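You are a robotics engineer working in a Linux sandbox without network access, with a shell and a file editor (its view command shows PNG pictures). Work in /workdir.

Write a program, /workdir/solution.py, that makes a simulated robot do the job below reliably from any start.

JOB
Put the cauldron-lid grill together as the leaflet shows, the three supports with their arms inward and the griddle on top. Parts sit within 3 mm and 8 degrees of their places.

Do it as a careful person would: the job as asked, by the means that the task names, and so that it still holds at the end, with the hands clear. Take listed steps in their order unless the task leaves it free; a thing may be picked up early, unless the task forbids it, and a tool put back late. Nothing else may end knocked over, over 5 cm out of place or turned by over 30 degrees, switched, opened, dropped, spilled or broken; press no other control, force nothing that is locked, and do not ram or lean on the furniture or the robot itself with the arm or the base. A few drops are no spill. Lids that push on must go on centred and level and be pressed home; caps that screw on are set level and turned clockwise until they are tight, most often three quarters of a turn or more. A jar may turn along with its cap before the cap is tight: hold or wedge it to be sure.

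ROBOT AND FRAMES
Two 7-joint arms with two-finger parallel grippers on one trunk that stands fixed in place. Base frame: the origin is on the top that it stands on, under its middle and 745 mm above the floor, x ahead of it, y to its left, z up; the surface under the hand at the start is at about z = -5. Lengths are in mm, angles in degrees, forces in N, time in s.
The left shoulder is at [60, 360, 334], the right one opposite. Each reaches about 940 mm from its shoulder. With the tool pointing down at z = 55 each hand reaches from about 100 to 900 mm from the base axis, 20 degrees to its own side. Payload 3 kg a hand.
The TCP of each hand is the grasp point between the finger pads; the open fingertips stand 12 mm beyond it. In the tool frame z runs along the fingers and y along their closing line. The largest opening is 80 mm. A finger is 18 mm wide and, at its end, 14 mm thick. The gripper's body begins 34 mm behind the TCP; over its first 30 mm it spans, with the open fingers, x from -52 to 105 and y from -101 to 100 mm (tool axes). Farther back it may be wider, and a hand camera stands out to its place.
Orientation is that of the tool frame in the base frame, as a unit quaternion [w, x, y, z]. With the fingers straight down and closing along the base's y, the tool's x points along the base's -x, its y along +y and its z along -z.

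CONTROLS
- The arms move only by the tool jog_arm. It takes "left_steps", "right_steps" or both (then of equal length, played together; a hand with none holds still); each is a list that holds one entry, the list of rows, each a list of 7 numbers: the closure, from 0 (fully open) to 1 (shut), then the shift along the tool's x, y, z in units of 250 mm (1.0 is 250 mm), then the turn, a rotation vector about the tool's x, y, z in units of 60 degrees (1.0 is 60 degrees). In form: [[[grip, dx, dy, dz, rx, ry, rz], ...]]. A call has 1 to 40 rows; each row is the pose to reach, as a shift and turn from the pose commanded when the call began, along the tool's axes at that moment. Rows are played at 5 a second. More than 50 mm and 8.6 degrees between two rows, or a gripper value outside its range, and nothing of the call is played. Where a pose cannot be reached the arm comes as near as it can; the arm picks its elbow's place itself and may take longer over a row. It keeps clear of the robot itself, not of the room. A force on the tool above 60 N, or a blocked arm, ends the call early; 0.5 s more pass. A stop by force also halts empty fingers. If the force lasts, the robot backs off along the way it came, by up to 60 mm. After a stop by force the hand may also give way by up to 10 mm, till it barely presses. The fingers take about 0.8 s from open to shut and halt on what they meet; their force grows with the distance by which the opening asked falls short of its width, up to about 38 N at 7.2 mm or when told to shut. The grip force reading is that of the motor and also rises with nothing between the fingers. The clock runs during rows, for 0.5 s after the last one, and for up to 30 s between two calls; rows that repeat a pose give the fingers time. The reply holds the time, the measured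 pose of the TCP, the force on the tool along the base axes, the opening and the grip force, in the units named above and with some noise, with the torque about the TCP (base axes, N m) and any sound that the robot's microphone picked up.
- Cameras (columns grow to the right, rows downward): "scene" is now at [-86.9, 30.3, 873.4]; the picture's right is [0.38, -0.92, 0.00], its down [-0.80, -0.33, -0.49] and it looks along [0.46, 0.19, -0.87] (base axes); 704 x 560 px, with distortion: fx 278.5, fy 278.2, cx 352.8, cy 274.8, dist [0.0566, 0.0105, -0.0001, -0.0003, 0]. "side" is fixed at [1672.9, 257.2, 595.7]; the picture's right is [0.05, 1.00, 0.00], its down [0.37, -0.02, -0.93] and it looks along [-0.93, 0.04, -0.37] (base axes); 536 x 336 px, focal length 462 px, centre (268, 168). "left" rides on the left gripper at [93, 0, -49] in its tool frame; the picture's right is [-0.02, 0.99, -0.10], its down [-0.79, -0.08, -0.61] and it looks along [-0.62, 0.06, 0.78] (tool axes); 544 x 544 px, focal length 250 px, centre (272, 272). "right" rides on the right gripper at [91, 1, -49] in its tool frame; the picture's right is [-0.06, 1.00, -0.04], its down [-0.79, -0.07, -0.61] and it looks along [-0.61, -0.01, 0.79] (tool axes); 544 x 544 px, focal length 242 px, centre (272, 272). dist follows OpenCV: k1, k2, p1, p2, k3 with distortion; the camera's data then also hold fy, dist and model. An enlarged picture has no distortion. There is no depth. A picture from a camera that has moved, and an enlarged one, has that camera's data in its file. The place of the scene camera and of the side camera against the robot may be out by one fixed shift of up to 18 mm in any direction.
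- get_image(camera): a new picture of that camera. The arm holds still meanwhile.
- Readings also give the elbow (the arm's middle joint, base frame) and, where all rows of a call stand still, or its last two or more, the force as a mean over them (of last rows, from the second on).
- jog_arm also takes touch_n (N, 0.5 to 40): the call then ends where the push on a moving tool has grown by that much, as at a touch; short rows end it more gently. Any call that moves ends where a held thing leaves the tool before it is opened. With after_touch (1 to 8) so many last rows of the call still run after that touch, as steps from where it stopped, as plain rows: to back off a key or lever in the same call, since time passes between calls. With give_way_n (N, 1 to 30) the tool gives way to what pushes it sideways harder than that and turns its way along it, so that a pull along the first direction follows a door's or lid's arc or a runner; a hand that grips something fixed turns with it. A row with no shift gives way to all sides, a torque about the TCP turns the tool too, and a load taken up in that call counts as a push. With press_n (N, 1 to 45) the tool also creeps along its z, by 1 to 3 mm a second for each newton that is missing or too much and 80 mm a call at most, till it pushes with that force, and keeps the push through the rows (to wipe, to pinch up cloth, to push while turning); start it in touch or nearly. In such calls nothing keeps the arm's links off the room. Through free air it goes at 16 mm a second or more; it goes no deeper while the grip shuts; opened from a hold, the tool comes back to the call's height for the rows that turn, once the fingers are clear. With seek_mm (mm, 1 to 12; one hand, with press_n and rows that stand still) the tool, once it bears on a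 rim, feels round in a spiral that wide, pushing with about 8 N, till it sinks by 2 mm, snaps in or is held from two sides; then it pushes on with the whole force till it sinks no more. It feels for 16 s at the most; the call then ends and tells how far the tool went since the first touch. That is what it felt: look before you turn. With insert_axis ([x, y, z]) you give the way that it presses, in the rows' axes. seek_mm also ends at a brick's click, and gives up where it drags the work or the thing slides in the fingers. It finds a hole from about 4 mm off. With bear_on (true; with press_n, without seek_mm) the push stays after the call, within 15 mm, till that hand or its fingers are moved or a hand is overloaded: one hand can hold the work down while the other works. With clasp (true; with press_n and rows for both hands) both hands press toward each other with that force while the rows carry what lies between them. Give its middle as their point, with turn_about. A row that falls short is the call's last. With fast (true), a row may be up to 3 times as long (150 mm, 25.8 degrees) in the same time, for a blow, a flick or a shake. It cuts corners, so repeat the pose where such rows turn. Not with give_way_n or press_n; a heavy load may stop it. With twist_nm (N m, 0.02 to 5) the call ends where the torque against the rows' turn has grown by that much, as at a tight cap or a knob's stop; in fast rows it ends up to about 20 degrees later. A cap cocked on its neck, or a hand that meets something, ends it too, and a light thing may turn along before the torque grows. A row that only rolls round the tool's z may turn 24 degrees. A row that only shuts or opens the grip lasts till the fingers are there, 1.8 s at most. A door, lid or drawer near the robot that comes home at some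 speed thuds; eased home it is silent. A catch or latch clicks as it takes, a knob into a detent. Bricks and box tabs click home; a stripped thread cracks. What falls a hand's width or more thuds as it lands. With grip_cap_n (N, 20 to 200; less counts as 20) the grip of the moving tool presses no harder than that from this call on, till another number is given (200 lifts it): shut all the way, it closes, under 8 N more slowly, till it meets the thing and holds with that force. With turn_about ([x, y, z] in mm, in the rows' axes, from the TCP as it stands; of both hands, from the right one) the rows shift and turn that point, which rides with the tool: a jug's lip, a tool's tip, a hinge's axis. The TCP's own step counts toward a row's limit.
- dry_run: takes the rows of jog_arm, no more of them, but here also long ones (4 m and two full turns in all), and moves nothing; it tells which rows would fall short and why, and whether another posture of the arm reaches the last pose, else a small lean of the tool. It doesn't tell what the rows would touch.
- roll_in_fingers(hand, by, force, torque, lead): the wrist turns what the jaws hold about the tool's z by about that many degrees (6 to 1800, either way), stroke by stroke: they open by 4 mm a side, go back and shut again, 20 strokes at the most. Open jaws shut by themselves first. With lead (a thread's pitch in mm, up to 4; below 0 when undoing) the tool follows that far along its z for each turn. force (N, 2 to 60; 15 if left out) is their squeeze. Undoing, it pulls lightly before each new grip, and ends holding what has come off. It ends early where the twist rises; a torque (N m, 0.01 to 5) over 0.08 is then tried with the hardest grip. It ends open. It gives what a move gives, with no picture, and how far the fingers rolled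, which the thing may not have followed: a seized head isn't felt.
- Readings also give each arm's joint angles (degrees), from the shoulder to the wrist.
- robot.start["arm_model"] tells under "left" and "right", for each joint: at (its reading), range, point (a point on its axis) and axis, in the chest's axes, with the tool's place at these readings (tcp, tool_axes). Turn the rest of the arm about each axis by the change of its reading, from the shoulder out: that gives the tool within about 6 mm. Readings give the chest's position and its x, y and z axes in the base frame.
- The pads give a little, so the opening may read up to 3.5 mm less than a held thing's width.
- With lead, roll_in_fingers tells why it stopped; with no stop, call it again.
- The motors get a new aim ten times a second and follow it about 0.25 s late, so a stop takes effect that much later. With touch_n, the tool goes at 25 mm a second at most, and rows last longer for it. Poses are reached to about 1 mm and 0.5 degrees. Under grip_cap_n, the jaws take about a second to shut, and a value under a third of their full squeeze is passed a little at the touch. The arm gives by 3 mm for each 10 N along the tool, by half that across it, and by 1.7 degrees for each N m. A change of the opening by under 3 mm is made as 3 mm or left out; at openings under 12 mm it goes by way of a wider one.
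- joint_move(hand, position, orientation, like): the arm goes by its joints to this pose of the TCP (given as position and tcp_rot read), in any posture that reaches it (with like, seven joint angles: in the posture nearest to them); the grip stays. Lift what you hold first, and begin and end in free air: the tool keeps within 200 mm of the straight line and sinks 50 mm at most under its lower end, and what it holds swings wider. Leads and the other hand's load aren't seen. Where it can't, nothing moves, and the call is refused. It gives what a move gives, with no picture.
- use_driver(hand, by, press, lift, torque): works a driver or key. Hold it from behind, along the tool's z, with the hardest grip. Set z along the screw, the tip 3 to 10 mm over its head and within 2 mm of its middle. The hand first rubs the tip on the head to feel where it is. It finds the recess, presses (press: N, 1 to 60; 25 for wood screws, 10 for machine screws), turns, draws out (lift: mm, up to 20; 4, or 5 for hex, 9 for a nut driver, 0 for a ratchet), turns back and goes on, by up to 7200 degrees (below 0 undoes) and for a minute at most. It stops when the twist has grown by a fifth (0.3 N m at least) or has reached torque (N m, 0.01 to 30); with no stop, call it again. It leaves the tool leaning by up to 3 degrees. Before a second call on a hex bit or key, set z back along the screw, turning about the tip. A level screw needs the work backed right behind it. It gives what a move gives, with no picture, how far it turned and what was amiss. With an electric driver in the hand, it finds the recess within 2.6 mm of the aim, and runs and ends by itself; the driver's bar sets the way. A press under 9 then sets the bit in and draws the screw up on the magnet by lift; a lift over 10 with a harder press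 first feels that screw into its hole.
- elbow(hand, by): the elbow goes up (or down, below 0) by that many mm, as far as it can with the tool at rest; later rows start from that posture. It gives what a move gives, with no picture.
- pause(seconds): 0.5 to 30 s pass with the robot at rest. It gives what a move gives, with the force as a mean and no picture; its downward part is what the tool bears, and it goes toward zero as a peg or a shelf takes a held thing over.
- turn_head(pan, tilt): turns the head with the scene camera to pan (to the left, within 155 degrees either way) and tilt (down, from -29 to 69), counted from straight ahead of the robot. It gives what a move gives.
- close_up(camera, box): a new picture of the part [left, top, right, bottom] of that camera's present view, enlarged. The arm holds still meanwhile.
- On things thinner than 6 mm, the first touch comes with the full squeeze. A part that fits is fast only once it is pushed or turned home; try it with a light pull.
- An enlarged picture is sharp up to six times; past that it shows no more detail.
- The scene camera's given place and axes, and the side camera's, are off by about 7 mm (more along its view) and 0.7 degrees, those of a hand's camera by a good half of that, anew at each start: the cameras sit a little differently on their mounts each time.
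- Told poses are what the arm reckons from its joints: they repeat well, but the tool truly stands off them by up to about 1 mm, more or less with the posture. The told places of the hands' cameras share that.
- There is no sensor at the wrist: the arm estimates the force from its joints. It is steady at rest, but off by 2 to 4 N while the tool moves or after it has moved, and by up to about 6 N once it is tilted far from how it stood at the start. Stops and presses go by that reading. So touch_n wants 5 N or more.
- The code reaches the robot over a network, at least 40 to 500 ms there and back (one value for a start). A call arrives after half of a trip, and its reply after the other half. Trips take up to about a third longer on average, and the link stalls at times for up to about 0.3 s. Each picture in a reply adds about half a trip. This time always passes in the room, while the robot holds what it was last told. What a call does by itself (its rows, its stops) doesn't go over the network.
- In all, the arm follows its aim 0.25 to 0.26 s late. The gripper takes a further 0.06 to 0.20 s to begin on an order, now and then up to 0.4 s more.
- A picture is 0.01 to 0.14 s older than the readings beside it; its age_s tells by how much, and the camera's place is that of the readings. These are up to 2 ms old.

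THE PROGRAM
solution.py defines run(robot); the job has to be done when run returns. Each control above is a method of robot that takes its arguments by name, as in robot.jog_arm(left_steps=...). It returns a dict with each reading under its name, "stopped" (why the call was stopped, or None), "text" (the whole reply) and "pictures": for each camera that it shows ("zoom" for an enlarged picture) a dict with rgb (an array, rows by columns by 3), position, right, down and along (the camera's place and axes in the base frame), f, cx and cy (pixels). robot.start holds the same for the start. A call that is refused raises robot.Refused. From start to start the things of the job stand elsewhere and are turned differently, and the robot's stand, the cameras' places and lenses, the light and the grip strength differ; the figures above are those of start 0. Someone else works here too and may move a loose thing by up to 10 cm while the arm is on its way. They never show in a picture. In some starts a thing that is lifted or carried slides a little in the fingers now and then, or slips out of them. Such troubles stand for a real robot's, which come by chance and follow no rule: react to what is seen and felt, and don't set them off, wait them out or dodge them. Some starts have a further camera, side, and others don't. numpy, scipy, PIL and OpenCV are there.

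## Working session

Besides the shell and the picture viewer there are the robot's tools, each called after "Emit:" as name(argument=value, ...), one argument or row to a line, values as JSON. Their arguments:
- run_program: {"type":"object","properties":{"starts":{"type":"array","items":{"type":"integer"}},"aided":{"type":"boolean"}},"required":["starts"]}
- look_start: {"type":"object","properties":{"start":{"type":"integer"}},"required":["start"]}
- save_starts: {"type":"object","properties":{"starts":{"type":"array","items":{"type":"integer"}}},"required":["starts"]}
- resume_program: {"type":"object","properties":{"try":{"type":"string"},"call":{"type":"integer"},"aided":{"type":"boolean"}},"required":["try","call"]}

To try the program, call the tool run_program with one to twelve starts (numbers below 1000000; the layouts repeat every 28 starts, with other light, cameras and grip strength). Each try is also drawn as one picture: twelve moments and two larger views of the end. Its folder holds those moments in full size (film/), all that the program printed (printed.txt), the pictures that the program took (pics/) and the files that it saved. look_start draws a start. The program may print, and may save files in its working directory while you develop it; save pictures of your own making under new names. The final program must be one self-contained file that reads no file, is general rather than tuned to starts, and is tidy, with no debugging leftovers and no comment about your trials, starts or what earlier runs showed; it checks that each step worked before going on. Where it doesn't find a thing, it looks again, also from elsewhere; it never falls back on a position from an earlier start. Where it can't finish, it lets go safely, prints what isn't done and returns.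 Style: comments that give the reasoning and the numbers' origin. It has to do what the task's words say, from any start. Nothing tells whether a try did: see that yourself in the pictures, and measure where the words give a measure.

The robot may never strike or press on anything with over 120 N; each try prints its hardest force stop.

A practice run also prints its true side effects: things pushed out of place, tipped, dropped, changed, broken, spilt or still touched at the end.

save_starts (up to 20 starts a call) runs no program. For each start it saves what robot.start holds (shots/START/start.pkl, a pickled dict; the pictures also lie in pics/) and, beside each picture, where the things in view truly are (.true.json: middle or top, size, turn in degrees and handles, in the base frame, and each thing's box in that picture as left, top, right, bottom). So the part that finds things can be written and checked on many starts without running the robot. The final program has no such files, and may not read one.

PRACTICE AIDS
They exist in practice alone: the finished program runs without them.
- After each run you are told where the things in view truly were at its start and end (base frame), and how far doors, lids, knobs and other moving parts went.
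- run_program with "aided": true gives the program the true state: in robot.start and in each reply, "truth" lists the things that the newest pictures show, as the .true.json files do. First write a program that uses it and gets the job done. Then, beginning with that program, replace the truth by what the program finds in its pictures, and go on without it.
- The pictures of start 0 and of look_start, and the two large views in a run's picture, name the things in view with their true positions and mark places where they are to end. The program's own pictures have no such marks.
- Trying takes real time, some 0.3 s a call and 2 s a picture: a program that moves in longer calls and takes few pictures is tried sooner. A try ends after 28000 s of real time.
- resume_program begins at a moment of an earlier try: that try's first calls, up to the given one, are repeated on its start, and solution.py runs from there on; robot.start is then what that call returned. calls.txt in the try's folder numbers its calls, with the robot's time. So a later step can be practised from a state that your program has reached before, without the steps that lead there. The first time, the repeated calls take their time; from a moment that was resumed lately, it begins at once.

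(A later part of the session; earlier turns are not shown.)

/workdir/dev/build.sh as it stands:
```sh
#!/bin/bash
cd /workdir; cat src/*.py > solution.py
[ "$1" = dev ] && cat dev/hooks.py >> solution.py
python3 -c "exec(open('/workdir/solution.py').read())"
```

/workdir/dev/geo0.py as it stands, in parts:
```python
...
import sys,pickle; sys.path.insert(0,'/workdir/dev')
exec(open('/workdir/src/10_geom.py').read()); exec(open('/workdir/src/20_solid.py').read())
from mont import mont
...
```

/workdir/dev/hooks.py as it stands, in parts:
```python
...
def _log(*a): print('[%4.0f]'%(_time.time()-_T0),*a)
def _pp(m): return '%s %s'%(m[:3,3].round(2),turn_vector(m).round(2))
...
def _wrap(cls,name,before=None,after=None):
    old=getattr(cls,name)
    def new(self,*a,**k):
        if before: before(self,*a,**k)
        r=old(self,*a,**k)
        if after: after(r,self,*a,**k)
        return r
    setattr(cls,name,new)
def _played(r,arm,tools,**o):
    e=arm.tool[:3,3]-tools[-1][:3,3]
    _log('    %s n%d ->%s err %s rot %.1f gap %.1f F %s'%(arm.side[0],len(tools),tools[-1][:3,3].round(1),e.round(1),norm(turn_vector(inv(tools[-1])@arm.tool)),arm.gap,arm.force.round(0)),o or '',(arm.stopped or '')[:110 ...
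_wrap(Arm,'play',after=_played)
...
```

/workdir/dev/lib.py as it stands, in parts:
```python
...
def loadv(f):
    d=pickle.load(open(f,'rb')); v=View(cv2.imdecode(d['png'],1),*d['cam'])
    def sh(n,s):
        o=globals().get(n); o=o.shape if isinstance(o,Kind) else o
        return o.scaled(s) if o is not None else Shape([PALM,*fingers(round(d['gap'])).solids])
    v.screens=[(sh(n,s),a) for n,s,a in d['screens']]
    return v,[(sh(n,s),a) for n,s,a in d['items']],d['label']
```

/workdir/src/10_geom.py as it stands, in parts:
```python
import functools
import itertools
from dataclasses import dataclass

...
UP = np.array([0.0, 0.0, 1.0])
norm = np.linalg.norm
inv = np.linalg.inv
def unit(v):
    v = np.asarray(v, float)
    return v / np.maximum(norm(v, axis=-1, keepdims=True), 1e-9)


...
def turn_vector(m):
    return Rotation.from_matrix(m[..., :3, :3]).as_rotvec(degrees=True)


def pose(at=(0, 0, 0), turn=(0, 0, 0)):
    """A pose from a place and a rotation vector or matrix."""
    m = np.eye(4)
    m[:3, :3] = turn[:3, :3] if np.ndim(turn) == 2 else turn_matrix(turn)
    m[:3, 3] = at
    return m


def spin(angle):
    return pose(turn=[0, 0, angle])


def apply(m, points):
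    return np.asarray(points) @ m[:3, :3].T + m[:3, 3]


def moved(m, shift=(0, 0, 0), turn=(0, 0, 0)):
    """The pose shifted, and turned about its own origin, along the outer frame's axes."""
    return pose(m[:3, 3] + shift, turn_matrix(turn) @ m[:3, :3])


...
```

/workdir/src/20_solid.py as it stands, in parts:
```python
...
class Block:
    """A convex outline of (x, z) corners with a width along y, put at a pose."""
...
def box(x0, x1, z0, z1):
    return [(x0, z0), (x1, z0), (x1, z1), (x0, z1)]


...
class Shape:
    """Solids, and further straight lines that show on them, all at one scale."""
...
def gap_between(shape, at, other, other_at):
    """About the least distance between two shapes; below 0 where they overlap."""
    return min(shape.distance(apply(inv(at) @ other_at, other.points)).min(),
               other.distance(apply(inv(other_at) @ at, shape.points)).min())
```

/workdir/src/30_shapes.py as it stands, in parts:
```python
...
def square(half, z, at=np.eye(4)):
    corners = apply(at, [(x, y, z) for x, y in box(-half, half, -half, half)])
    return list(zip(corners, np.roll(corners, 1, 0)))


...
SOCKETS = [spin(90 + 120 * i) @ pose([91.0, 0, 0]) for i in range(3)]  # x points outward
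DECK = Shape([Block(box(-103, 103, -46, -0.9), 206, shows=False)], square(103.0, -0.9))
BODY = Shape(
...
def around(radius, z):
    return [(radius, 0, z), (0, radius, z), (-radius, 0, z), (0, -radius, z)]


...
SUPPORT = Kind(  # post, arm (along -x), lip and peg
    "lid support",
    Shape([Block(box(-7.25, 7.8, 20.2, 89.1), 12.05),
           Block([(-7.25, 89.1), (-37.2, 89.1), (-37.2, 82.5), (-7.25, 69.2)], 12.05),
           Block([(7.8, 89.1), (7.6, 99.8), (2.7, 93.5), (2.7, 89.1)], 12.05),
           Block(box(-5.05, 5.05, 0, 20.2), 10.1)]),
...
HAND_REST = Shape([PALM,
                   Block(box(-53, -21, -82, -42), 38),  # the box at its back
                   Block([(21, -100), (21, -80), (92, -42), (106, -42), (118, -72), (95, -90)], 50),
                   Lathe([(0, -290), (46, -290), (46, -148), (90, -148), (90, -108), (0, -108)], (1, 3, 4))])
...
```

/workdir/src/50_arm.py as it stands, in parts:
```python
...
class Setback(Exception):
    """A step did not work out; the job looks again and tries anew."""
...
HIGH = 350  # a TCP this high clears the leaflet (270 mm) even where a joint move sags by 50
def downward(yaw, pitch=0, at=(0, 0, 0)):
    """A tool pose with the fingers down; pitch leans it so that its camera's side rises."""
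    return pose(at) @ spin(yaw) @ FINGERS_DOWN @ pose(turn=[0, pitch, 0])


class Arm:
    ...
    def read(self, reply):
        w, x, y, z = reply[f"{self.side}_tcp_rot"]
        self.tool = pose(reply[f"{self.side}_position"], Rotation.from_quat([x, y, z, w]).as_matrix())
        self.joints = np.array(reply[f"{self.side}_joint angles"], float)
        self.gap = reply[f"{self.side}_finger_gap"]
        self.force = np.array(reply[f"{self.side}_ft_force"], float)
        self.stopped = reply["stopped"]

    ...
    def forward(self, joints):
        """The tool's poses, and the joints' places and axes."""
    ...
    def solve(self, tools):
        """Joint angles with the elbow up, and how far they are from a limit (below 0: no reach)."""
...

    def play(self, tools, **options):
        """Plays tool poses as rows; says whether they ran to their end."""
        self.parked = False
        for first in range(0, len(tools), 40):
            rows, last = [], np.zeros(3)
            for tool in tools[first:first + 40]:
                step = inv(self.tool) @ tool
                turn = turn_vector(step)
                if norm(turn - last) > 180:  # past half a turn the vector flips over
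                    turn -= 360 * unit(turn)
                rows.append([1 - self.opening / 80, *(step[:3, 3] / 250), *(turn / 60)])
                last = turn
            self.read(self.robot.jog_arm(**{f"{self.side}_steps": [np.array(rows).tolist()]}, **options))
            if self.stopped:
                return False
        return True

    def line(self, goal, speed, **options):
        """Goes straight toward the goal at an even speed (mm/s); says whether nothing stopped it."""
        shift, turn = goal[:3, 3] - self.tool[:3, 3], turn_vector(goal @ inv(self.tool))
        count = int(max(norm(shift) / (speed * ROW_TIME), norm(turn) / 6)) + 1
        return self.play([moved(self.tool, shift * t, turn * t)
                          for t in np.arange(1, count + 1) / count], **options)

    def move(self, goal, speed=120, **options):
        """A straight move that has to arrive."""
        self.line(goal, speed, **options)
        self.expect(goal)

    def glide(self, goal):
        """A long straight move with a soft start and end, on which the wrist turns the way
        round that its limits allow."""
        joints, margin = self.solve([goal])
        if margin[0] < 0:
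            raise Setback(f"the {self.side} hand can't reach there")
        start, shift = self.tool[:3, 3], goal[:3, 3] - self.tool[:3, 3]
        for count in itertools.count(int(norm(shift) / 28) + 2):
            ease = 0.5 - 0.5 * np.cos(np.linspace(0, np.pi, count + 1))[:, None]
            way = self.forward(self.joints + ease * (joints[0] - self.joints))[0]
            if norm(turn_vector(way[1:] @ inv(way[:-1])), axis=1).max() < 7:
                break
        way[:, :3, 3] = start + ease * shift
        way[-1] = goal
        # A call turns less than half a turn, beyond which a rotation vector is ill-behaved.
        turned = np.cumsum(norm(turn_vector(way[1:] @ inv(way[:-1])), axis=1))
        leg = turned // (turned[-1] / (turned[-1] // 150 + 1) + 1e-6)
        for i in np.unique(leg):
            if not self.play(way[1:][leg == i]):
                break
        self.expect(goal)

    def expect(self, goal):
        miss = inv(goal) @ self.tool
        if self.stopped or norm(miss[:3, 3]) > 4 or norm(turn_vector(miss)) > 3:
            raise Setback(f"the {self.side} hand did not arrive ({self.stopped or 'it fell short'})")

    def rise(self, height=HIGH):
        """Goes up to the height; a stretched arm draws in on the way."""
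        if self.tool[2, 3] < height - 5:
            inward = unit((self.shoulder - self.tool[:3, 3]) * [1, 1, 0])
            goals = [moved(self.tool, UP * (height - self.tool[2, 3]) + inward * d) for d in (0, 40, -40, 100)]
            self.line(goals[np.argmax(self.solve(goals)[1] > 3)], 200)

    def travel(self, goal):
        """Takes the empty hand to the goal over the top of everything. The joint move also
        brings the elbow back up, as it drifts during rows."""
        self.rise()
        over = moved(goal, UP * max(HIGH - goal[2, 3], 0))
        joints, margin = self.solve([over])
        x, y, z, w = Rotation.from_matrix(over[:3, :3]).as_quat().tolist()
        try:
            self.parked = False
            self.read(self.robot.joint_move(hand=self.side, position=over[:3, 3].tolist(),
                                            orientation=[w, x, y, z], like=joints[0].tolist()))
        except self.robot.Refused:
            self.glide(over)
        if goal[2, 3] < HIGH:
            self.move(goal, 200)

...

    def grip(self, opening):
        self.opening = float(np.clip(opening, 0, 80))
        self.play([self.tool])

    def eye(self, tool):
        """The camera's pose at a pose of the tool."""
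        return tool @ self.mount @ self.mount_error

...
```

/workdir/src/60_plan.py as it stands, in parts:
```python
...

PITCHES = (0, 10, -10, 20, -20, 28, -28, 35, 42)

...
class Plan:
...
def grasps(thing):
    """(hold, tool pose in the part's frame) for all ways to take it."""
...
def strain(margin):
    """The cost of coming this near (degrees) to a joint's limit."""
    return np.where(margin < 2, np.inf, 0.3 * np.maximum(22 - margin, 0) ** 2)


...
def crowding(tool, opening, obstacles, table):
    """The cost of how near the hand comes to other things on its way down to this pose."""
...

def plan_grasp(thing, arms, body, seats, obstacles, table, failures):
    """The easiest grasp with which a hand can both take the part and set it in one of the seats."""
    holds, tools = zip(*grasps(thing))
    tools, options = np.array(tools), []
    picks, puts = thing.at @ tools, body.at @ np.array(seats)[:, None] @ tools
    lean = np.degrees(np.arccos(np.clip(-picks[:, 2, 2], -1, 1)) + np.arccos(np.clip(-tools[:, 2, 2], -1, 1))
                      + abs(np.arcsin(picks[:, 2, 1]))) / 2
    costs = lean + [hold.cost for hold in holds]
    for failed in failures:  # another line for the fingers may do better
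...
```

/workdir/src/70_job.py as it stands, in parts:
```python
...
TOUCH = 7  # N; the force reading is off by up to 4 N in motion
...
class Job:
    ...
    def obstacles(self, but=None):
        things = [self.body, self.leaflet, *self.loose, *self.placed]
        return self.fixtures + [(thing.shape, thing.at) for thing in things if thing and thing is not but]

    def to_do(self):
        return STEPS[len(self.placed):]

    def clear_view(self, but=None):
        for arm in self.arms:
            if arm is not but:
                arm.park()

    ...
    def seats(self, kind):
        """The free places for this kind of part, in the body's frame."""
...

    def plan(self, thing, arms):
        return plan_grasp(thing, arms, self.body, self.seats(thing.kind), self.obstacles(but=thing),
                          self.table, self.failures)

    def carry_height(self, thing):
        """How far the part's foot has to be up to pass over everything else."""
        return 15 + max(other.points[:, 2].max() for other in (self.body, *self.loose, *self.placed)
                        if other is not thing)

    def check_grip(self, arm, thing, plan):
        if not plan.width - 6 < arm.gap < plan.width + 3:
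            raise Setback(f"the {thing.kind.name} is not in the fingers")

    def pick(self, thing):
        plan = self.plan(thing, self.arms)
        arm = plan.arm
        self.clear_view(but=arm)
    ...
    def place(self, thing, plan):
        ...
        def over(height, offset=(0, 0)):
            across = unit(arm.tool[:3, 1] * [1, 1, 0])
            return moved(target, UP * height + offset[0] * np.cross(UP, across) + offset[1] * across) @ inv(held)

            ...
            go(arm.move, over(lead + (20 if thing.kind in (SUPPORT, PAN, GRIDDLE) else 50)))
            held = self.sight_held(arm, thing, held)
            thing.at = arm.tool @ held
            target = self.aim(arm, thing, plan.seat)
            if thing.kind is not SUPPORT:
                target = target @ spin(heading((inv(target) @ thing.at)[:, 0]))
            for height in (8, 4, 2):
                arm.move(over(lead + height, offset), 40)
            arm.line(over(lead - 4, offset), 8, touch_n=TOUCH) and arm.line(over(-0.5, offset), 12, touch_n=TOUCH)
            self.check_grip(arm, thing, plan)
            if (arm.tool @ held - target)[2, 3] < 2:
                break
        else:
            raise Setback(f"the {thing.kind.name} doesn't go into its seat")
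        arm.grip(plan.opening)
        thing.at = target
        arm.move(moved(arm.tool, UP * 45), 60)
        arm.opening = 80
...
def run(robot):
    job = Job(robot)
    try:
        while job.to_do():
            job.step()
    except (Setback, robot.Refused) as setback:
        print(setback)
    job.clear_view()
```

```bash
cd /workdir && python3 - <<'E'
import re
def sub(f,a,b):
    s=open(f).read(); assert s.count(a)==1,(f,a,s.count(a)); open(f,'w').write(s.replace(a,b))
sub('src/30_shapes.py','DECK = Shape([Block(box(-103, 103, -46, -0.9), 206, shows=False)], square(103.0, -0.9))',
 'DECK = Shape([Block(box(-103.1, 103.1, -46, -2.7), 206.2, shows=False)],\n             square(103.1, -2.7))  # its outline lies at the foot of a chamfer')
sub('src/10_geom.py','import itertools\n','import heapq\nimport itertools\n')
f='src/50_arm.py'
s=open(f).read()
a=s.index('    def play(self'); b=s.index('    def line(self')
s=s[:a]+'''    def rows(self, tools):
        rows, last = [], np.zeros(3)
        for tool in tools:
            step = inv(self.tool) @ tool
            turn = turn_vector(step)
            if norm(turn - last) > 180:  # past half a turn the vector flips over
                turn -= 360 * unit(turn)
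            rows.append([1 - self.opening / 80, *(step[:3, 3] / 250), *(turn / 60)])
            last = turn
        return {f"{self.side}_steps": [np.array(rows).tolist()]}

    def play(self, tools, **options):
        """Plays tool poses as rows; says whether they ran to their end."""
        for first in range(0, len(tools), 40):
            self.read(self.robot.jog_arm(**self.rows(tools[first:first + 40]), **options))
            if self.stopped:
                return False
        return True

'''+s[b:]
a=s.index('    def glide(self'); b=s.index('    def expect(self')
s=s[:a]+'''    def way_to(self, goal):
        """Poses along a straight line with a soft start and end, on which the wrist turns
        the way round that its limits allow."""
        joints = self.solve([goal])[0][0]
        start, shift = self.tool[:3, 3], goal[:3, 3] - self.tool[:3, 3]
        for count in itertools.count(int(norm(shift) / 28) + 2):
            ease = 0.5 - 0.5 * np.cos(np.linspace(0, np.pi, count + 1))[:, None]
            way = self.forward(self.joints + ease * (joints - self.joints))[0]
            if norm(turn_vector(way[1:] @ inv(way[:-1])), axis=1).max() < 7:
                break
        way[:, :3, 3] = start + ease * shift
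        way[-1] = goal
        return way

    def reaches(self, goal, *further):
        """Whether the robot's own check passes these poses. It alone knows how near the
        arm may come to the rest of the robot."""
        way = self.way_to(goal)
        rows = self.rows([*way[1::len(way) // 10 + 1], goal, *further])
        return "fall short" not in self.robot.dry_run(**rows)["text"]

    def glide(self, goal):
        """A long move that has to arrive."""
        if self.solve([goal])[1][0] < 0:
            raise Setback(f"the {self.side} hand can't reach there")
        way = self.way_to(goal)
        # A call turns less than half a turn, beyond which a rotation vector is ill-behaved.
        turned = np.cumsum(norm(turn_vector(way[1:] @ inv(way[:-1])), axis=1))
        leg = turned // (turned[-1] / (turned[-1] // 150 + 1) + 1e-6)
        for i in np.unique(leg):
            if not self.play(way[1:][leg == i]):
                break
        self.expect(goal)

'''+s[b:]
a=s.index('    def travel(self'); b=s.index('    def grip(self')
s=s[:a]+'''    def swing(self, goal):
        """A joint move through free air. It also brings the elbow back up, which drifts during rows."""
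        x, y, z, w = Rotation.from_matrix(goal[:3, :3]).as_quat().tolist()
        try:
            self.read(self.robot.joint_move(hand=self.side, position=goal[:3, 3].tolist(),
                                            orientation=[w, x, y, z], like=self.solve([goal])[0][0].tolist()))
        except self.robot.Refused:
            self.glide(goal)

    def travel(self, goal):
        """Takes the empty hand to the goal over the top of everything."""
        self.unpark()
        self.rise()
        self.swing(self.lifted(goal, HIGH))
        if goal[2, 3] < HIGH:
            self.move(goal, 200)

    def aloft(self, yaw):
        yaw *= self.outward
        return downward(yaw, at=self.shoulder * [1, 1, 0] + apply(spin(yaw), [520, 0, 600]))

    def park(self):
        """High up and then out to its own side, over the booths. There the arm is out of the
        scene camera's view, and its shoulder bulges least toward the other arm."""
        if not self.parked:
            self.rise(450)
            self.swing(self.aloft(0))
            self.swing(self.aloft(95))
            self.parked = True

    def unpark(self):
        if self.parked:
            self.swing(self.aloft(0))
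            self.parked = False

'''+s[b:]
a=s.index('    def rise(self'); b=s.index('    def swing(self')
s=s[:a]+'''    def lifted(self, tool, height):
        """The pose raised to the height at least; a stretched arm draws in on the way."""
        inward = unit((self.shoulder - tool[:3, 3]) * [1, 1, 0])
        goals = [moved(tool, UP * max(height - tool[2, 3], 0) + inward * d) for d in (0, 40, -40, 100)]
        return goals[np.argmax(self.solve(goals)[1] > 3)]

    def rise(self, height=HIGH):
        if self.tool[2, 3] < height - 5:
            self.line(self.lifted(self.tool, height), 200)

'''+s[b:]
open(f,'w').write(s)

f='src/60_plan.py'
s=open(f).read()
s=s.replace("PITCHES = (0, 10, -10, 20, -20, 28, -28, 35, 42)","PITCHES = (0, 10, -10, 20, -20, 28, -28, 35, -35, 42, -42)")
a=s.index('def plan_grasp(')
s=s[:a]+'''def plans(thing, arm, body, seats, obstacles, table, failures):
    """The grasps with which the hand can both take the part and set it in a seat, the easiest first."""
    holds, tools = zip(*grasps(thing))
    tools, queue = np.array(tools), []
    picks, puts = thing.at @ tools, body.at @ np.array(seats)[:, None] @ tools
    lean = np.degrees(np.arccos(np.clip(-picks[:, 2, 2], -1, 1)) + np.arccos(np.clip(-tools[:, 2, 2], -1, 1))
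                      + abs(np.arcsin(picks[:, 2, 1]))) / 2
    costs = lean + [hold.cost for hold in holds]
    for failed in failures:  # another line for the fingers may do better
        near = norm(picks[:, :3, 3] - failed[:3, 3], axis=1) < 20
        costs += 40 * near * (picks[:, :3, 1] @ failed[:3, 1]) ** 4
    joints, margin = arm.solve(picks)
    margin = np.minimum(margin, arm.solve(pose(UP * 150) @ picks)[1])
    put_joints, put_margin = arm.solve(puts.reshape(-1, 4, 4))
    put_margin = np.minimum(put_margin, arm.solve(pose(UP * 130) @ puts.reshape(-1, 4, 4))[1])
    for i in np.flatnonzero(np.isfinite(strain(margin))):
        # A round part may go in at any turn: that of any grasp with the same lean.
        alike = [i] if thing.kind is SUPPORT else np.flatnonzero(norm(tools[:, 2] - tools[i, 2], axis=1) < 1e-6)
        for s, j in itertools.product(range(len(seats)), alike):
            n = s * len(tools) + j
            roll = abs(put_joints[n, 6] - joints[i, 6]) + abs(joints[i, 6] - arm.joints[6])
            heapq.heappush(queue, (costs[i] + strain(margin[i]) + strain(put_margin[n]) + 0.03 * roll, False, i, s, j))

    @functools.cache
    def crowded(i, s, opening):
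        if gap_between(HAND_REST, tools[i], thing.shape, np.eye(4)) < 2:
            return np.inf
        return crowding(picks[i] if s is None else puts[s, i], opening, obstacles, table)

    offered = set()
    while queue and np.isfinite(queue[0][0]):  # crowding is slow to tell, so only front runners get it
        cost, whole, i, s, j = heapq.heappop(queue)
        if i in offered:
            continue
        plan = Plan(arm, tools[i], thing.scale * holds[i].width, seats[s] @ tools[j] @ inv(tools[i]), cost)
        if whole:
            offered.add(i)
            yield plan
        else:
            cost += crowded(i, None, plan.opening) + crowded(j, s, plan.opening)
            heapq.heappush(queue, (cost, True, i, s, j))


'''
open(f,'w').write(s)

f='src/70_job.py'
sub(f,'''        for arm in self.arms:
            if arm is not but:
                arm.park()''','''        for arm in sorted(self.arms, key=lambda arm: arm.outward * arm.tool[1, 3]):
            if arm is not but:
                arm.park()''')
sub(f,'''    def plan(self, thing, arms):
        return plan_grasp(thing, arms, self.body, self.seats(thing.kind), self.obstacles(but=thing),
                          self.table, self.failures)
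''','''    def plan(self, thing, arms):
        """The easiest plan that the robot's own check passes."""
        offers = heapq.merge(*(plans(thing, arm, self.body, self.seats(thing.kind), self.obstacles(but=thing),
                                     self.table, self.failures) for arm in arms), key=lambda plan: plan.cost)
        best = next(offers, None)
        if best is None:
            raise Setback(f"neither hand can take the {thing.kind.name} as it lies")
        arm = best.arm
        self.clear_view(but=arm)
        arm.unpark()
        for plan in itertools.islice((plan for plan in itertools.chain([best], offers) if plan.arm is arm), 40):
            tool = thing.at @ plan.grasp
            if arm.reaches(moved(tool, UP * 150), *(moved(tool, shift) for shift in around(4, 60) + around(4, -2))):
                return plan
        return self.plan(thing, [other for other in arms if other is not arm])
''')
sub(f,'''            arm.line(over(lead - 4, offset), 8, touch_n=TOUCH) and arm.line(over(-0.5, offset), 12, touch_n=TOUCH)
''','''            if arm.line(over(lead - 4, offset), 8, touch_n=TOUCH):
                for _ in range(2):  # a brush on a chamfer also stops it
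                    if (arm.tool @ held - target)[2, 3] > 1.5:
                        arm.line(over(-0.5, offset), 12, touch_n=TOUCH)
''')
sub(f,'''    try:
        while job.to_do():
            job.step()
    except (Setback, robot.Refused) as setback:
        print(setback)
''','''    setbacks = 0
    while job.to_do() and setbacks < 3:
        try:
            job.step()
        except (Setback, robot.Refused) as setback:
            print(setback)
            setbacks += 1
            job.loose = []
            for arm in job.arms:
                if not arm.parked:
                    arm.grip(80)
''')
f='dev/hooks.py'
sub(f,"(arm.stopped or '')[:110])","(arm.stopped or '')[:300].replace('the force on the tool changed by as much as was asked','TOUCH'),_sound(arm))")
sub(f,"def _played(","_wrap(Arm,'read',after=lambda r,arm,reply:setattr(arm,'text',reply.get('text','')))\n_wrap(Arm,'reaches',after=lambda r,arm,*a:r or _log('   dry run fails',arm.side,_pp(a[-1])))\ndef _sound(arm): return ' '.join(l for l in arm.text.split('\\n') if 'sound' in l or 'heard' in l)\ndef _played(")
E
dev/build.sh dev && echo ok
```

```text
ok
```

Emit:
run_program(
  starts=[0,2],
  aided=true,
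)

```text
start 0: the program ran to its end; ended at 472 s after 283 calls; force stops 0; side effects: none; picture: runs/016_start0/film.png
truly, at the start (base frame, mm): grill body middle [425.0, 184.0, 40.0], turned 26.0 degrees; drip pan middle [240.0, 50.0, 17.0], turned -163.0 degrees; burner head middle [590.0, 319.0, 31.0], turned -103.0 degrees; flame ring middle [688.0, 266.0, 12.0], turned 143.0 degrees; burner cap middle [777.0, 342.0, 11.0], turned 14.0 degrees; lid support middle [87.0, 114.0, 55.0], turned 128.0 degrees; lid support middle [132.0, 150.0, 55.0], turned 128.0 degrees; lid support middle [176.0, 185.0, 55.0], turned 128.0 degrees; cauldron lid griddle middle [593.0, 474.0, 32.0], turned 85.0 degrees; grill leaflet middle [395.0, 565.0, 121.0], turned 34.0 degrees; burner parts board middle [619.0, 360.0, 0.0], turned 34.0 degrees
truly, at the end (base frame, mm): grill body middle [425.0, 184.0, 40.0], turned 26.0 degrees; drip pan middle [424.0, 188.0, 58.0], turned -168.0 degrees; burner head middle [424.0, 188.0, 89.0], turned -121.0 degrees; flame ring middle [424.0, 188.0, 101.0], turned 139.0 degrees; burner cap middle [423.0, 188.0, 115.0], turned -151.0 degrees; lid support middle [383.0, 127.0, 96.0], turned -124.0 degrees; lid support middle [497.0, 183.0, 96.0], turned -4.0 degrees; lid support middle [392.0, 254.0, 96.0], turned 116.0 degrees; cauldron lid griddle middle [593.0, 474.0, 32.0], turned 85.0 degrees

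start 2: the program ran to its end; ended at 471 s after 254 calls; force stops 0; side effects: none; picture: runs/016_start2/film.png
truly, at the start (base frame, mm): grill body middle [499.0, -9.0, 42.0], turned -161.0 degrees; drip pan middle [242.0, -8.0, 19.0], turned 173.0 degrees; burner head middle [683.0, 7.0, 33.0], turned 37.0 degrees; flame ring middle [859.0, 114.0, 14.0], turned 78.0 degrees; burner cap middle [758.0, 30.0, 14.0], turned 136.0 degrees; lid support middle [167.0, 160.0, 57.0], turned 92.0 degrees; lid support middle [224.0, 162.0, 57.0], turned 92.0 degrees; lid support middle [282.0, 164.0, 57.0], turned 92.0 degrees; cauldron lid griddle middle [744.0, 222.0, 34.0], turned 30.0 degrees; grill leaflet middle [656.0, 434.0, 124.0], turned 12.0 degrees
truly, at the end (base frame, mm): grill body middle [499.0, -9.0, 42.0], turned -161.0 degrees; drip pan middle [501.0, -12.0, 60.0], turned -168.0 degrees; burner head middle [499.0, -13.0, 92.0], turned 27.0 degrees; flame ring middle [500.0, -13.0, 104.0], turned 49.0 degrees; burner cap middle [499.0, -13.0, 118.0], turned 128.0 degrees; lid support middle [167.0, 160.0, 57.0], turned 92.0 degrees; lid support middle [224.0, 162.0, 57.0], turned 92.0 degrees; lid support middle [548.0, 44.0, 99.0], turned 49.0 degrees; cauldron lid griddle middle [742.0, 226.0, 34.0], turned 30.0 degrees
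```

```bash
cd /workdir; for s in 0 2; do grep -E "STEP|SETBACK|plan|calibrated|END|verify|Trace|Error" runs/016_start$s/printed.txt | cut -c1-200; echo; done
```

```text
[   0] STEP drip pan
[  72] calibrated left [ 0.9  -2.13 -6.26] [-0.11 -0.14  0.07] body [424.46 187.43  46.94] [-0.1  -0.08 26.15] 0.9998
[ 116] calibrated right [-2.01 -2.39 -2.66] [ 0.17 -0.03  0.24] body [423.53 187.85  46.71] [-0.01 -0.06 26.21] 0.9960
[ 116] STEP drip pan
[ 202]  plan drip pan right cost 8.1 width 36.7 pitch -0 yaw 75 seat [-0.  0.  0.] [ -0.   0. -45.]
[ 210]  plan drip pan right cost 7.1 width 36.7 pitch -0 yaw 75 seat [-0.  0.  0.] [ -0.   0. -30.]
[ 239]   fit verify [17] found 0.81 [ 0.25  0.09  0.51  0.09 -0.04  0.  ]
[ 239] STEP burner head
[ 249]  plan burner head left cost 10.3 width 55.4 pitch -0 yaw 0 seat [-0.   -0.   16.53] [  0.   0. -45.]
[ 254]  plan burner head left cost 10.3 width 55.4 pitch -0 yaw -0 seat [-0.   -0.   16.53] [  0.   0. -45.]
[ 281]   fit verify [23] found 0.84 [-0.21  0.41 -0.06  0.37  0.94 -0.  ]
[ 281] STEP flame ring
[ 282]  plan flame ring left cost 11.1 width 55.4 pitch -0 yaw -15 seat [ 0.   -0.   47.71] [  0.   0. -45.]
[ 288]  plan flame ring left cost 13.3 width 55.4 pitch 10 yaw 29 seat [-0.    0.   47.71] [  0.   0. -30.]
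[ 318]   fit verify [29] found 0.94 [ 0.28 -0.43  0.59  0.01 -0.   -0.  ]
[ 318] STEP burner cap
[ 319]  plan burner cap left cost 16.2 width 58.8 pitch -10 yaw 39 seat [-0.   -0.   61.05] [  0.   0. 150.]
[ 324]  plan burner cap left cost 20.6 width 58.8 pitch -10 yaw 27 seat [-0.    0.   61.05] [  0.   0. 165.]
[ 358]   fit verify [35] found 0.84 [ 0.08  0.16  0.05  0.48 -0.81  0.  ]
[ 358] STEP lid support
[ 366]  plan lid support right cost 28.0 width 12.3 pitch -0 yaw 128 seat [ 0.   90.64  0.  ] [ 0.  0. 90.]
[ 372]  plan lid support right cost 23.0 width 12.3 pitch -10 yaw 129 seat [ 0.   90.64  0.  ] [-0.  0. 90.]
[ 406]   fit verify [41] found 0.65 [ 0.94 -1.58  0.11  1.62  0.99  0.15]
[ 406] STEP lid support
[ 406]  plan lid support right cost 13.6 width 12.3 pitch -0 yaw 128 seat [ 78.49 -45.32   0.  ] [  0.   0. -30.]
[ 411]  plan lid support right cost 17.9 width 12.3 pitch -0 yaw 129 seat [ 78.49 -45.32   0.  ] [  0.   0. -30.]
[ 460]   fit verify [47] found 0.55 [-1.34  0.07 -1.84 -0.04 -1.11  0.21]
[ 460] STEP lid support
[ 461]  plan lid support right cost 13.0 width 12.3 pitch -0 yaw 128 seat [-78.49 -45.32   0.  ] [   0.   -0. -150.]
[ 467]  plan lid support right cost 18.2 width 12.3 pitch 10 yaw 128 seat [-78.49 -45.32  -0.  ] [  -0.    0. -150.]
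[ 500] SETBACK the right hand did not arrive (it fell short)
[ 503] STEP lid support
[ 532] SETBACK neither hand can take the lid support as it lies
[ 532] STEP lid support
[ 563] SETBACK neither hand can take the lid support as it lies
[ 563] END

[   0] STEP drip pan
[  67] calibrated left [ 0.28 -2.42  3.13] [-0.18 -0.32 -0.04] body [500.08 -12.71  48.76] [  -0.09   -0.04 -160.52] 1.0110
[ 110] calibrated right [-1.72  2.24  2.45] [ 0.18 -0.28 -0.31] body [499.46 -13.33  48.95] [  -0.14    0.04 -160.92] 1.0119
[ 110] STEP drip pan
[ 205]  plan drip pan left cost 8.7 width 37.2 pitch -0 yaw -60 seat [0. 0. 0.] [   0.   -0. -165.]
[ 211]  plan drip pan left cost 7.2 width 37.2 pitch -0 yaw -60 seat [-0.  0.  0.] [ -0.   0. 180.]
[ 243]   fit verify [17] found 0.82 [ 0.81  0.57  1.01 -0.05 -0.14  0.  ]
[ 243] STEP burner head
[ 244]  plan burner head left cost 7.2 width 56.3 pitch -0 yaw -30 seat [ 0.   0.  16.8] [ -0.   0. 150.]
[ 250]  plan burner head left cost 7.5 width 56.3 pitch -0 yaw -30 seat [ 0.   0.  16.8] [ -0.   0. 150.]
[ 279]   fit verify [23] found 0.83 [ 0.3   0.09 -0.56  0.77  0.66 -0.  ]
[ 279] STEP flame ring
[ 280]  plan flame ring left cost 35.7 width 56.3 pitch 20 yaw 180 seat [-0.   -0.   48.47] [  0.   0. 135.]
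[ 287]  plan flame ring left cost 26.2 width 56.3 pitch 20 yaw 180 seat [-0.   -0.   48.47] [  0.   0. 135.]
[ 319]   fit verify [29] found 0.92 [-0.24  0.1   0.37 -0.2   0.2   0.  ]
[ 319] STEP burner cap
[ 320]  plan burner cap left cost 7.1 width 59.7 pitch -0 yaw -136 seat [ 0.    0.   62.03] [  0.   0. 150.]
[ 324]  plan burner cap left cost 5.5 width 59.7 pitch -0 yaw -135 seat [ 0.    0.   62.03] [  0.   0. 150.]
[ 354]   fit verify [35] found 0.82 [ 0.22 -0.56  0.    0.45 -0.99 -0.  ]
[ 354] STEP lid support
[ 361]  plan lid support right cost 22.6 width 12.4 pitch -0 yaw 93 seat [-79.75 -46.04   0.  ] [   0.   -0. -150.]
[ 366]  plan lid support right cost 20.5 width 12.4 pitch -10 yaw 92 seat [-79.75 -46.04   0.  ] [   0.    0. -150.]
[ 409] SETBACK the right hand did not arrive (it fell short)
[ 410] STEP lid support
[ 454]  plan lid support left cost 10.5 width 12.4 pitch -0 yaw -130 seat [-79.75 -46.04   0.  ] [  -0.    0. -150.]
[ 465]  plan lid support left cost 47.3 width 12.4 pitch -10 yaw -142 seat [-79.75 -46.04   0.  ] [  -0.   -0. -150.]
[ 471] SETBACK the left hand did not arrive (stopped in row 5 (left hand): the force on the tool changed by as much as was asked; the commanded pose now lies on the row's line, as far along as the too
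[ 474] STEP lid support
[ 517]  plan lid support left cost 10.4 width 12.4 pitch -0 yaw -130 seat [-79.75 -46.04   0.  ] [  -0.    0. -150.]
[ 528]  plan lid support left cost 82.6 width 12.4 pitch -10 yaw -143 seat [-79.75 -46.04   0.  ] [  -0.   -0. -150.]
[ 533] SETBACK the left hand did not arrive (stopped in row 5 (left hand): the force on the tool changed by as much as was asked; the commanded pose now lies on the row's line, as far along as the too
[ 542] END
```

View /workdir/runs/016_start0/film.png

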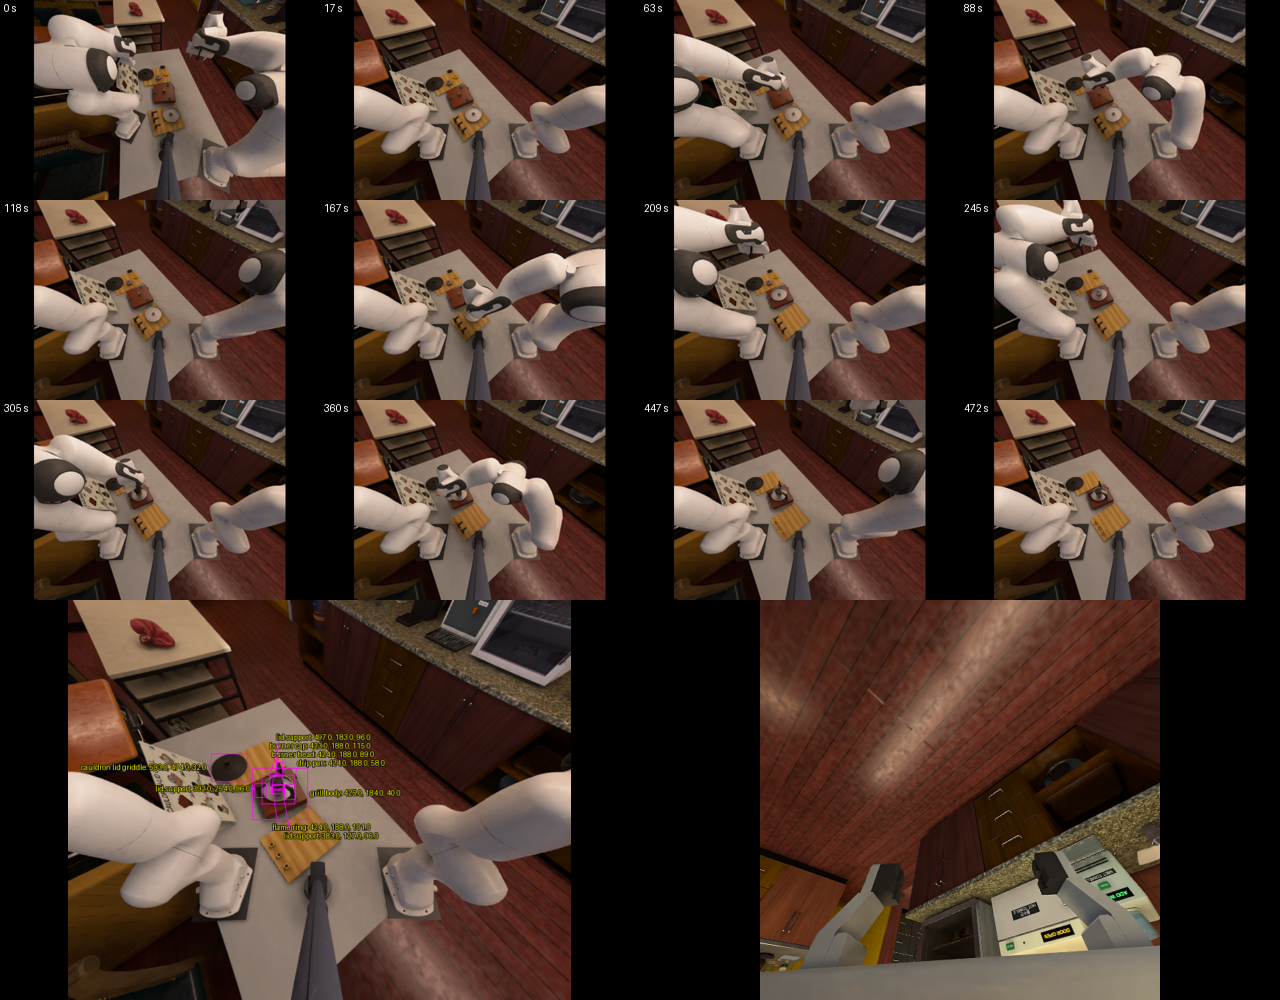

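```bash
cd /workdir && awk '/STEP lid support/{c++} c>=1' runs/016_start0/printed.txt | head -100 | cut -c1-150 | grep -v '^$'; grep -m1 TOUCH runs/016_start*/printed.txt
```

```text
[ 358] STEP lid support
[ 360]     l n6 ->[425.1 189.7 450. ] err [-0.5  1.1  0.6] rot 0.1 gap 80.0 F [-0.  0. -2.]   
[ 366]  plan lid support right cost 28.0 width 12.3 pitch -0 yaw 128 seat [ 0.   90.64  0.  ] [ 0.  0. 90.]
[ 369]     r n3 ->[168.3 195.4 232.2] err [ 0.1 -0.1 -0.2] rot 0.4 gap 79.6 F [-3. -0.  1.]   
[ 369]    travel right [ 65.  10.  13. 122.   2.  47. -51.]
[ 371]   find lid support 36 1.32 [164.9 196.2   7.5] tilt 3; 0.71 [155.1 215.    7.8] tilt 3; 0.29 [176.6 220.9   6.1] tilt 2;
[ 372]  plan lid support right cost 23.0 width 12.3 pitch -10 yaw 129 seat [ 0.   90.64  0.  ] [-0.  0. 90.]
[ 373]     r n2 ->[168.3 194.  234.1] err [-0.2  0.8  0.5] rot 0.3 gap 29.8 F [-2. -0.  0.]   
[ 373]     r n4 ->[170.7 192.5 144. ] err [-0.1  0.1 -0.4] rot 0.2 gap 29.8 F [-1. -2.  0.]   
[ 375]   find lid support 37 1.37 [167.  196.7   7.8] tilt 2;
[ 375]     r n1 ->[170.9 192.9 129.3] err [-0.1 -0.1  0.2] rot 0.4 gap 29.8 F [-0. -2. -0.]   
[ 377]     r n10 ->[169.1 194.   84.3] err [-0.5 -0.4  0.3] rot 0.2 gap 29.8 F [-1. -0.  2.] {'touch_n': 7}  
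[ 378]     r n1 ->[168.6 193.6  84.6] err [0.  0.  0.1] rot 0.0 gap 12.4 F [-1. -0.  2.]   
[ 380]     r n5 ->[169.6 193.  109.7] err [ 0.1 -0.4 -0.1] rot 0.0 gap 12.4 F [-2. -2. -1.]   
[ 382]     r n6 ->[169.7 192.6 212.3] err [ 0.5  0.4 -0.7] rot 0.0 gap 12.4 F [-1. -1. -1.]   
[ 385]     r n10 ->[384.9 268.5 212.1] err [-0.7  0.6  0.9] rot 0.3 gap 12.4 F [-2. -1. -1.]   
[ 386]     r n1 ->[384.2 269.1 213. ] err [0.  0.  0.2] rot 0.1 gap 12.4 F [-2. -2. -1.]   
[ 387]   fit sight_body [38] found 0.84 [-1.28  0.21 -0.62 -0.    0.    0.01]
[ 388]     r n1 ->[383.6 268.7 211.5] err [-0.5  0.5 -0.1] rot 0.5 gap 12.4 F [-2. -0. -1.]   
[ 389]     r n3 ->[383.6 268.7 159.7] err [ 0.6 -0.1 -0. ] rot 0.3 gap 12.4 F [-1. -1. -0.]   
[ 390]   fit sight_held [39] found 0.77 [ 0.21  0.31  0.73 -0.08 -0.87 -0.01]
[ 391]   fit aim [40] found 0.90 [ 0.12  0.16  0.01  0.    0.   -0.  ]
[ 392]     r n2 ->[384.  269.1 148.5] err [-0.6 -0.3 -0.8] rot 0.2 gap 12.4 F [-2. -1.  1.]   
[ 393]     r n1 ->[384.  269.1 144.5] err [ 0.  -0.2  0.5] rot 0.4 gap 12.4 F [-1. -1.  0.]   
[ 394]     r n1 ->[384.  269.1 142.5] err [-0.3 -0.1 -0.2] rot 0.2 gap 12.4 F [-1. -1.  1.]   
[ 397]     r n4 ->[384.  269.1 136.5] err [ 0.4 -0.5  0.3] rot 0.2 gap 12.4 F [-3. -3.  2.] {'touch_n': 7}  
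[ 401]     r n6 ->[384.  269.1 123.7] err [ 0.2 -0.1  2. ] rot 0.2 gap 12.4 F [-3. -5.  5.] {'touch_n': 7}  
[ 403]     r n1 ->[384.2 269.  125.7] err [0. 0. 0.] rot 0.0 gap 30.4 F [-1. -1.  2.]   
[ 404]     r n4 ->[384.2 269.  170.7] err [-0.4  0.6 -2. ] rot 0.5 gap 30.4 F [-0. -2.  0.]   
[ 405]     r n4 ->[383.8 269.6 243.7] err [-0.2 -0.5 -0.1] rot 0.0 gap 80.0 F [-1. -2. -0.]   
[ 406]   fit verify [41] found 0.65 [ 0.94 -1.58  0.11  1.62  0.99  0.15]
[ 406] STEP lid support
[ 406]  plan lid support right cost 13.6 width 12.3 pitch -0 yaw 128 seat [ 78.49 -45.32   0.  ] [  0.   0. -30.]
[ 407]     r n3 ->[383.9 269.2 350. ] err [ 0.2 -0.6  0.7] rot 0.4 gap 80.0 F [-0. -1.  0.]   
[ 409]     r n3 ->[124.  160.4 232.1] err [ 0.2  0.  -0. ] rot 0.7 gap 80.0 F [-1. -1.  2.]   
[ 409]    travel right [ 76.   3.   6. 130.   3.  46. -48.]
[ 411]   find lid support 42 1.33 [121.  161.2   7.4] tilt 2; 0.68 [110.7 180.2   7.1] tilt 2;
[ 411]  plan lid support right cost 17.9 width 12.3 pitch -0 yaw 129 seat [ 78.49 -45.32   0.  ] [  0.   0. -30.]
[ 412]     r n2 ->[123.7 159.6 234.1] err [-0.5  0.3  0.3] rot 0.4 gap 29.8 F [-2. -2.  0.]   
[ 413]     r n4 ->[125.9 158.4 144. ] err [ 0.6 -0.5 -0.2] rot 0.4 gap 29.8 F [-1. -2.  2.]   
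[ 414]   find lid support 43 1.40 [122.  161.7   7.7] tilt 2;
[ 415]     r n1 ->[125.5 158.4 129.3] err [-0.1 -0.6 -0.4] rot 0.5 gap 29.8 F [-1. -1.  2.]   
[ 417]     r n9 ->[123.9 159.3  84.3] err [-0.4  0.5 -0.3] rot 0.1 gap 29.8 F [-1.  1.  2.] {'touch_n': 7}  
[ 418]     r n1 ->[123.5 159.8  84. ] err [0.  0.  0.1] rot 0.1 gap 12.4 F [-1.  1.  2.]   
[ 421]     r n5 ->[124.4 159.3 109.1] err [-0.3 -0.1 -0.2] rot 0.0 gap 12.4 F [-0.  1. -1.]   
[ 424]     r n7 ->[124.1 159.2 237.8] err [-0.3 -0.8  0.6] rot 0.1 gap 12.4 F [ 0.  0. -2.]   
[ 434]     r n30 ->[513.8 181.9 238.2] err [ 0.6  1.3 -1.7] rot 0.5 gap 12.4 F [-2. -1. -0.]   
[ 435]     r n1 ->[514.4 183.2 236.5] err [-0.2  0.1  0.4] rot 0.0 gap 12.4 F [-2. -1. -0.]   
[ 435]   fit sight_body [44] found 0.84 [ 0.13  0.26 -0.62  0.01  0.01  0.03]
[ 437]     r n1 ->[514.  182.2 237.6] err [ 0.   0.2 -0.5] rot 0.4 gap 12.4 F [-1. -1. -2.]   
[ 439]     r n4 ->[514.  182.2 159.5] err [ 0.6 -0.2  1.3] rot 0.3 gap 12.4 F [-0. -2. -0.]   
[ 439]   fit sight_held [45] found 0.71 [ 0.57  0.29  0.11 -0.09 -0.28 -0.11]
[ 440]   fit aim [46] found 0.77 [ 0.15 -0.07 -0.    0.    0.   -0.  ]
[ 442]     r n2 ->[514.7 181.8 147.6] err [-0.1  0.3  0.1] rot 0.4 gap 12.4 F [-0. -2. -1.]   
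[ 443]     r n1 ->[514.7 181.8 143.6] err [0.1 0.4 0.4] rot 0.2 gap 12.4 F [-0. -1. -1.]   
[ 444]     r n1 ->[514.7 181.8 141.6] err [ 0.2 -0.8 -0.7] rot 0.3 gap 12.4 F [-0. -1. -0.]   
[ 447]     r n4 ->[514.7 181.8 135.6] err [-0.8  0.   0. ] rot 0.5 gap 12.4 F [-1. -2. -0.] {'touch_n': 7}  
[ 452]     r n6 ->[514.7 181.8 122.8] err [-0.5  0.5  2.4] rot 0.2 gap 12.4 F [-2. -2.  2.] {'touch_n': 7} stopped in row 6 (right hand): TOUCH; the c
[ 455]     r n2 ->[514.7 181.8 122.8] err [-0.5  0.3  2.4] rot 0.3 gap 12.4 F [-3. -1.  5.] {'touch_n': 7}  
[ 458]     r n1 ->[514.2 182.1 125.2] err [ 0.1 -0.2 -0.1] rot 0.1 gap 30.4 F [ 0. -2.  2.]   
[ 459]     r n4 ->[514.3 181.9 170.1] err [ 0.5 -0.4 -2.2] rot 0.6 gap 30.4 F [-1. -0. -1.]   
[ 460]     r n4 ->[514.8 181.5 242.9] err [ 0.4  0.1 -0.7] rot 0.4 gap 79.6 F [-2. -0.  0.]   
[ 460]   fit verify [47] found 0.55 [-1.34  0.07 -1.84 -0.04 -1.11  0.21]
[ 460] STEP lid support
[ 461]  plan lid support right cost 13.0 width 12.3 pitch -0 yaw 128 seat [-78.49 -45.32   0.  ] [   0.   -0. -150.]
[ 462]     r n3 ->[515.4 181.3 350. ] err [-0.2  0.1  0.4] rot 0.0 gap 79.6 F [ 0. -1.  2.]   
[ 464]     r n3 ->[ 79.7 125.  231.9] err [0.3 0.6 0.4] rot 0.2 gap 79.6 F [-1. -1.  0.]   
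[ 464]    travel right [ 86.  -3.   1. 139.   4.  43. -44.]
[ 466]   find lid support 48 1.34 [ 79.4 128.5   7.6] tilt 3; 0.67 [ 65.8 145.3   6.7] tilt 2;
[ 467]    dry run fails right [ 79.79 120.96  82.27] [-159.92   77.57    2.25]
[ 467]  plan lid support right cost 18.2 width 12.3 pitch 10 yaw 128 seat [-78.49 -45.32  -0.  ] [  -0.    0. -150.]
[ 468]     r n2 ->[ 79.5 125.4 234.2] err [ 0.  -0.1 -0. ] rot 0.1 gap 29.8 F [-2. -2. -0.]   
[ 469]     r n4 ->[ 79.8 122.6 144.2] err [-0.8 -0.2 -0.8] rot 0.1 gap 29.8 F [-2. -2.  2.]   
[ 470]   find lid support 49 1.43 [ 76.  125.1   7.8] tilt 2;
[ 471]     r n1 ->[ 79.  122.4 129.4] err [ 0.4 -0.3  0. ] rot 0.4 gap 29.8 F [-1. -1.  2.]   
[ 473]     r n10 ->[ 78.8 124.4  84.4] err [-0.2 -0.1 -0.1] rot 0.1 gap 29.8 F [-0.  0.  2.] {'touch_n': 7}  
[ 474]     r n1 ->[ 78.6 124.3  84.3] err [0.5 0.3 0.2] rot 0.4 gap 12.4 F [1. 2. 2.]   
[ 477]     r n5 ->[ 79.2 123.4 109.5] err [-0.   0.3  0.1] rot 0.4 gap 12.2 F [-1. -1.  1.]   
[ 480]     r n7 ->[ 79.2 123.7 237.7] err [-0.5 -0.6  0.3] rot 0.1 gap 12.2 F [-1. -2. -0.]   
[ 488]     r n25 ->[372.9 112.3 237.6] err [ 0.3  0.8 -0.5] rot 0.4 gap 12.2 F [-1. -2. -1.]   
[ 488]     r n1 ->[373.2 113.1 237.1] err [-0.1  0.1  0. ] rot 0.0 gap 12.2 F [-1. -2. -0.]   
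[ 489]   fit sight_body [50] found 0.82 [ 0.02 -0.09  0.1   0.04  0.    0.02]
[ 490]     r n1 ->[372.9 112.2 237.7] err [-0.  0.  0.] rot 0.4 gap 12.2 F [ 0. -2. -1.]   
[ 492]     r n4 ->[372.9 112.2 159.3] err [ 0.1 -0.1  0.1] rot 0.4 gap 12.2 F [-0. -2. -0.]   
[ 493]   fit sight_held [51] found 0.23 [ 1.24 -0.31  2.8   0.17  1.62  0.03]
[ 494]   fit aim [52] found 0.64 [-0.12  0.01  0.    0.   -0.   -0.  ]
[ 496]     r n2 ->[372.2 110.7 149.9] err [1.4 0.9 0.9] rot 0.5 gap 12.2 F [2. 1. 0.]   
[ 498]     r n1 ->[372.2 110.7 145.9] err [-0.5  0.6  2.2] rot 0.2 gap 12.2 F [2. 1. 4.]   
[ 500]     r n1 ->[372.2 110.7 143.9] err [-0.1  0.3  4.2] rot 0.3 gap 12.2 F [-0.  0. 13.]   
[ 500] SETBACK the right hand did not arrive (it fell short)
the right hand did not arrive (it fell short)
[ 503]     r n1 ->[372.1 111.  148.1] err [ 0.3  0.2 -0.1] rot 0.2 gap 80.0 F [-0. -2.  1.]   
[ 503] STEP lid support
[ 504]     r n8 ->[372.4 111.2 450. ] err [-0.5  3.  -6.8] rot 1.0 gap 80.0 F [-0. -1.  1.]   
[ 517]   fit survey [53] found 0.40 [-0.3  -0.13  0.41  0.18  0.06  0.03]
[ 526]   find lid support - 1.05 [403.3 120.    5.3] tilt 3; 0.78 [545.3 192.1   5.2] tilt 3; 0.75 [412.4 285.3   5. ] tilt 3; 0.56 [280.8 237.3   4.7
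[ 530]   find griddle - 0.79 [591.1 473.2   5.9] tilt 1; 0.37 [474.5 207.2   0.7] tilt 3;
[ 530] survey 54 [('lid support', 1.05), ('griddle', 0.79)] leaflet True
[ 532] SETBACK neither hand can take the lid support as it lies
neither hand can take the lid support as it lies
runs/016_start0/printed.txt:[ 452]     r n6 ->[514.7 181.8 122.8] err [-0.5  0.5  2.4] rot 0.2 gap 12.4 F [-2. -2.  2.] {'touch_n': 7} stopped in row 6 (right hand): TOUCH; the commanded pose now lies on the row's line, as far along as the tool got 
runs/016_start2/printed.txt:[ 471]     l n9 ->[555.4  56.9  85. ] err [-0.4 -1.4 33.9] rot 0.5 gap 30.0 F [1. 0. 3.] {'touch_n': 7} stopped in row 5 (left hand): TOUCH; the commanded pose now lies on the row's line, as far along as the tool got 
```

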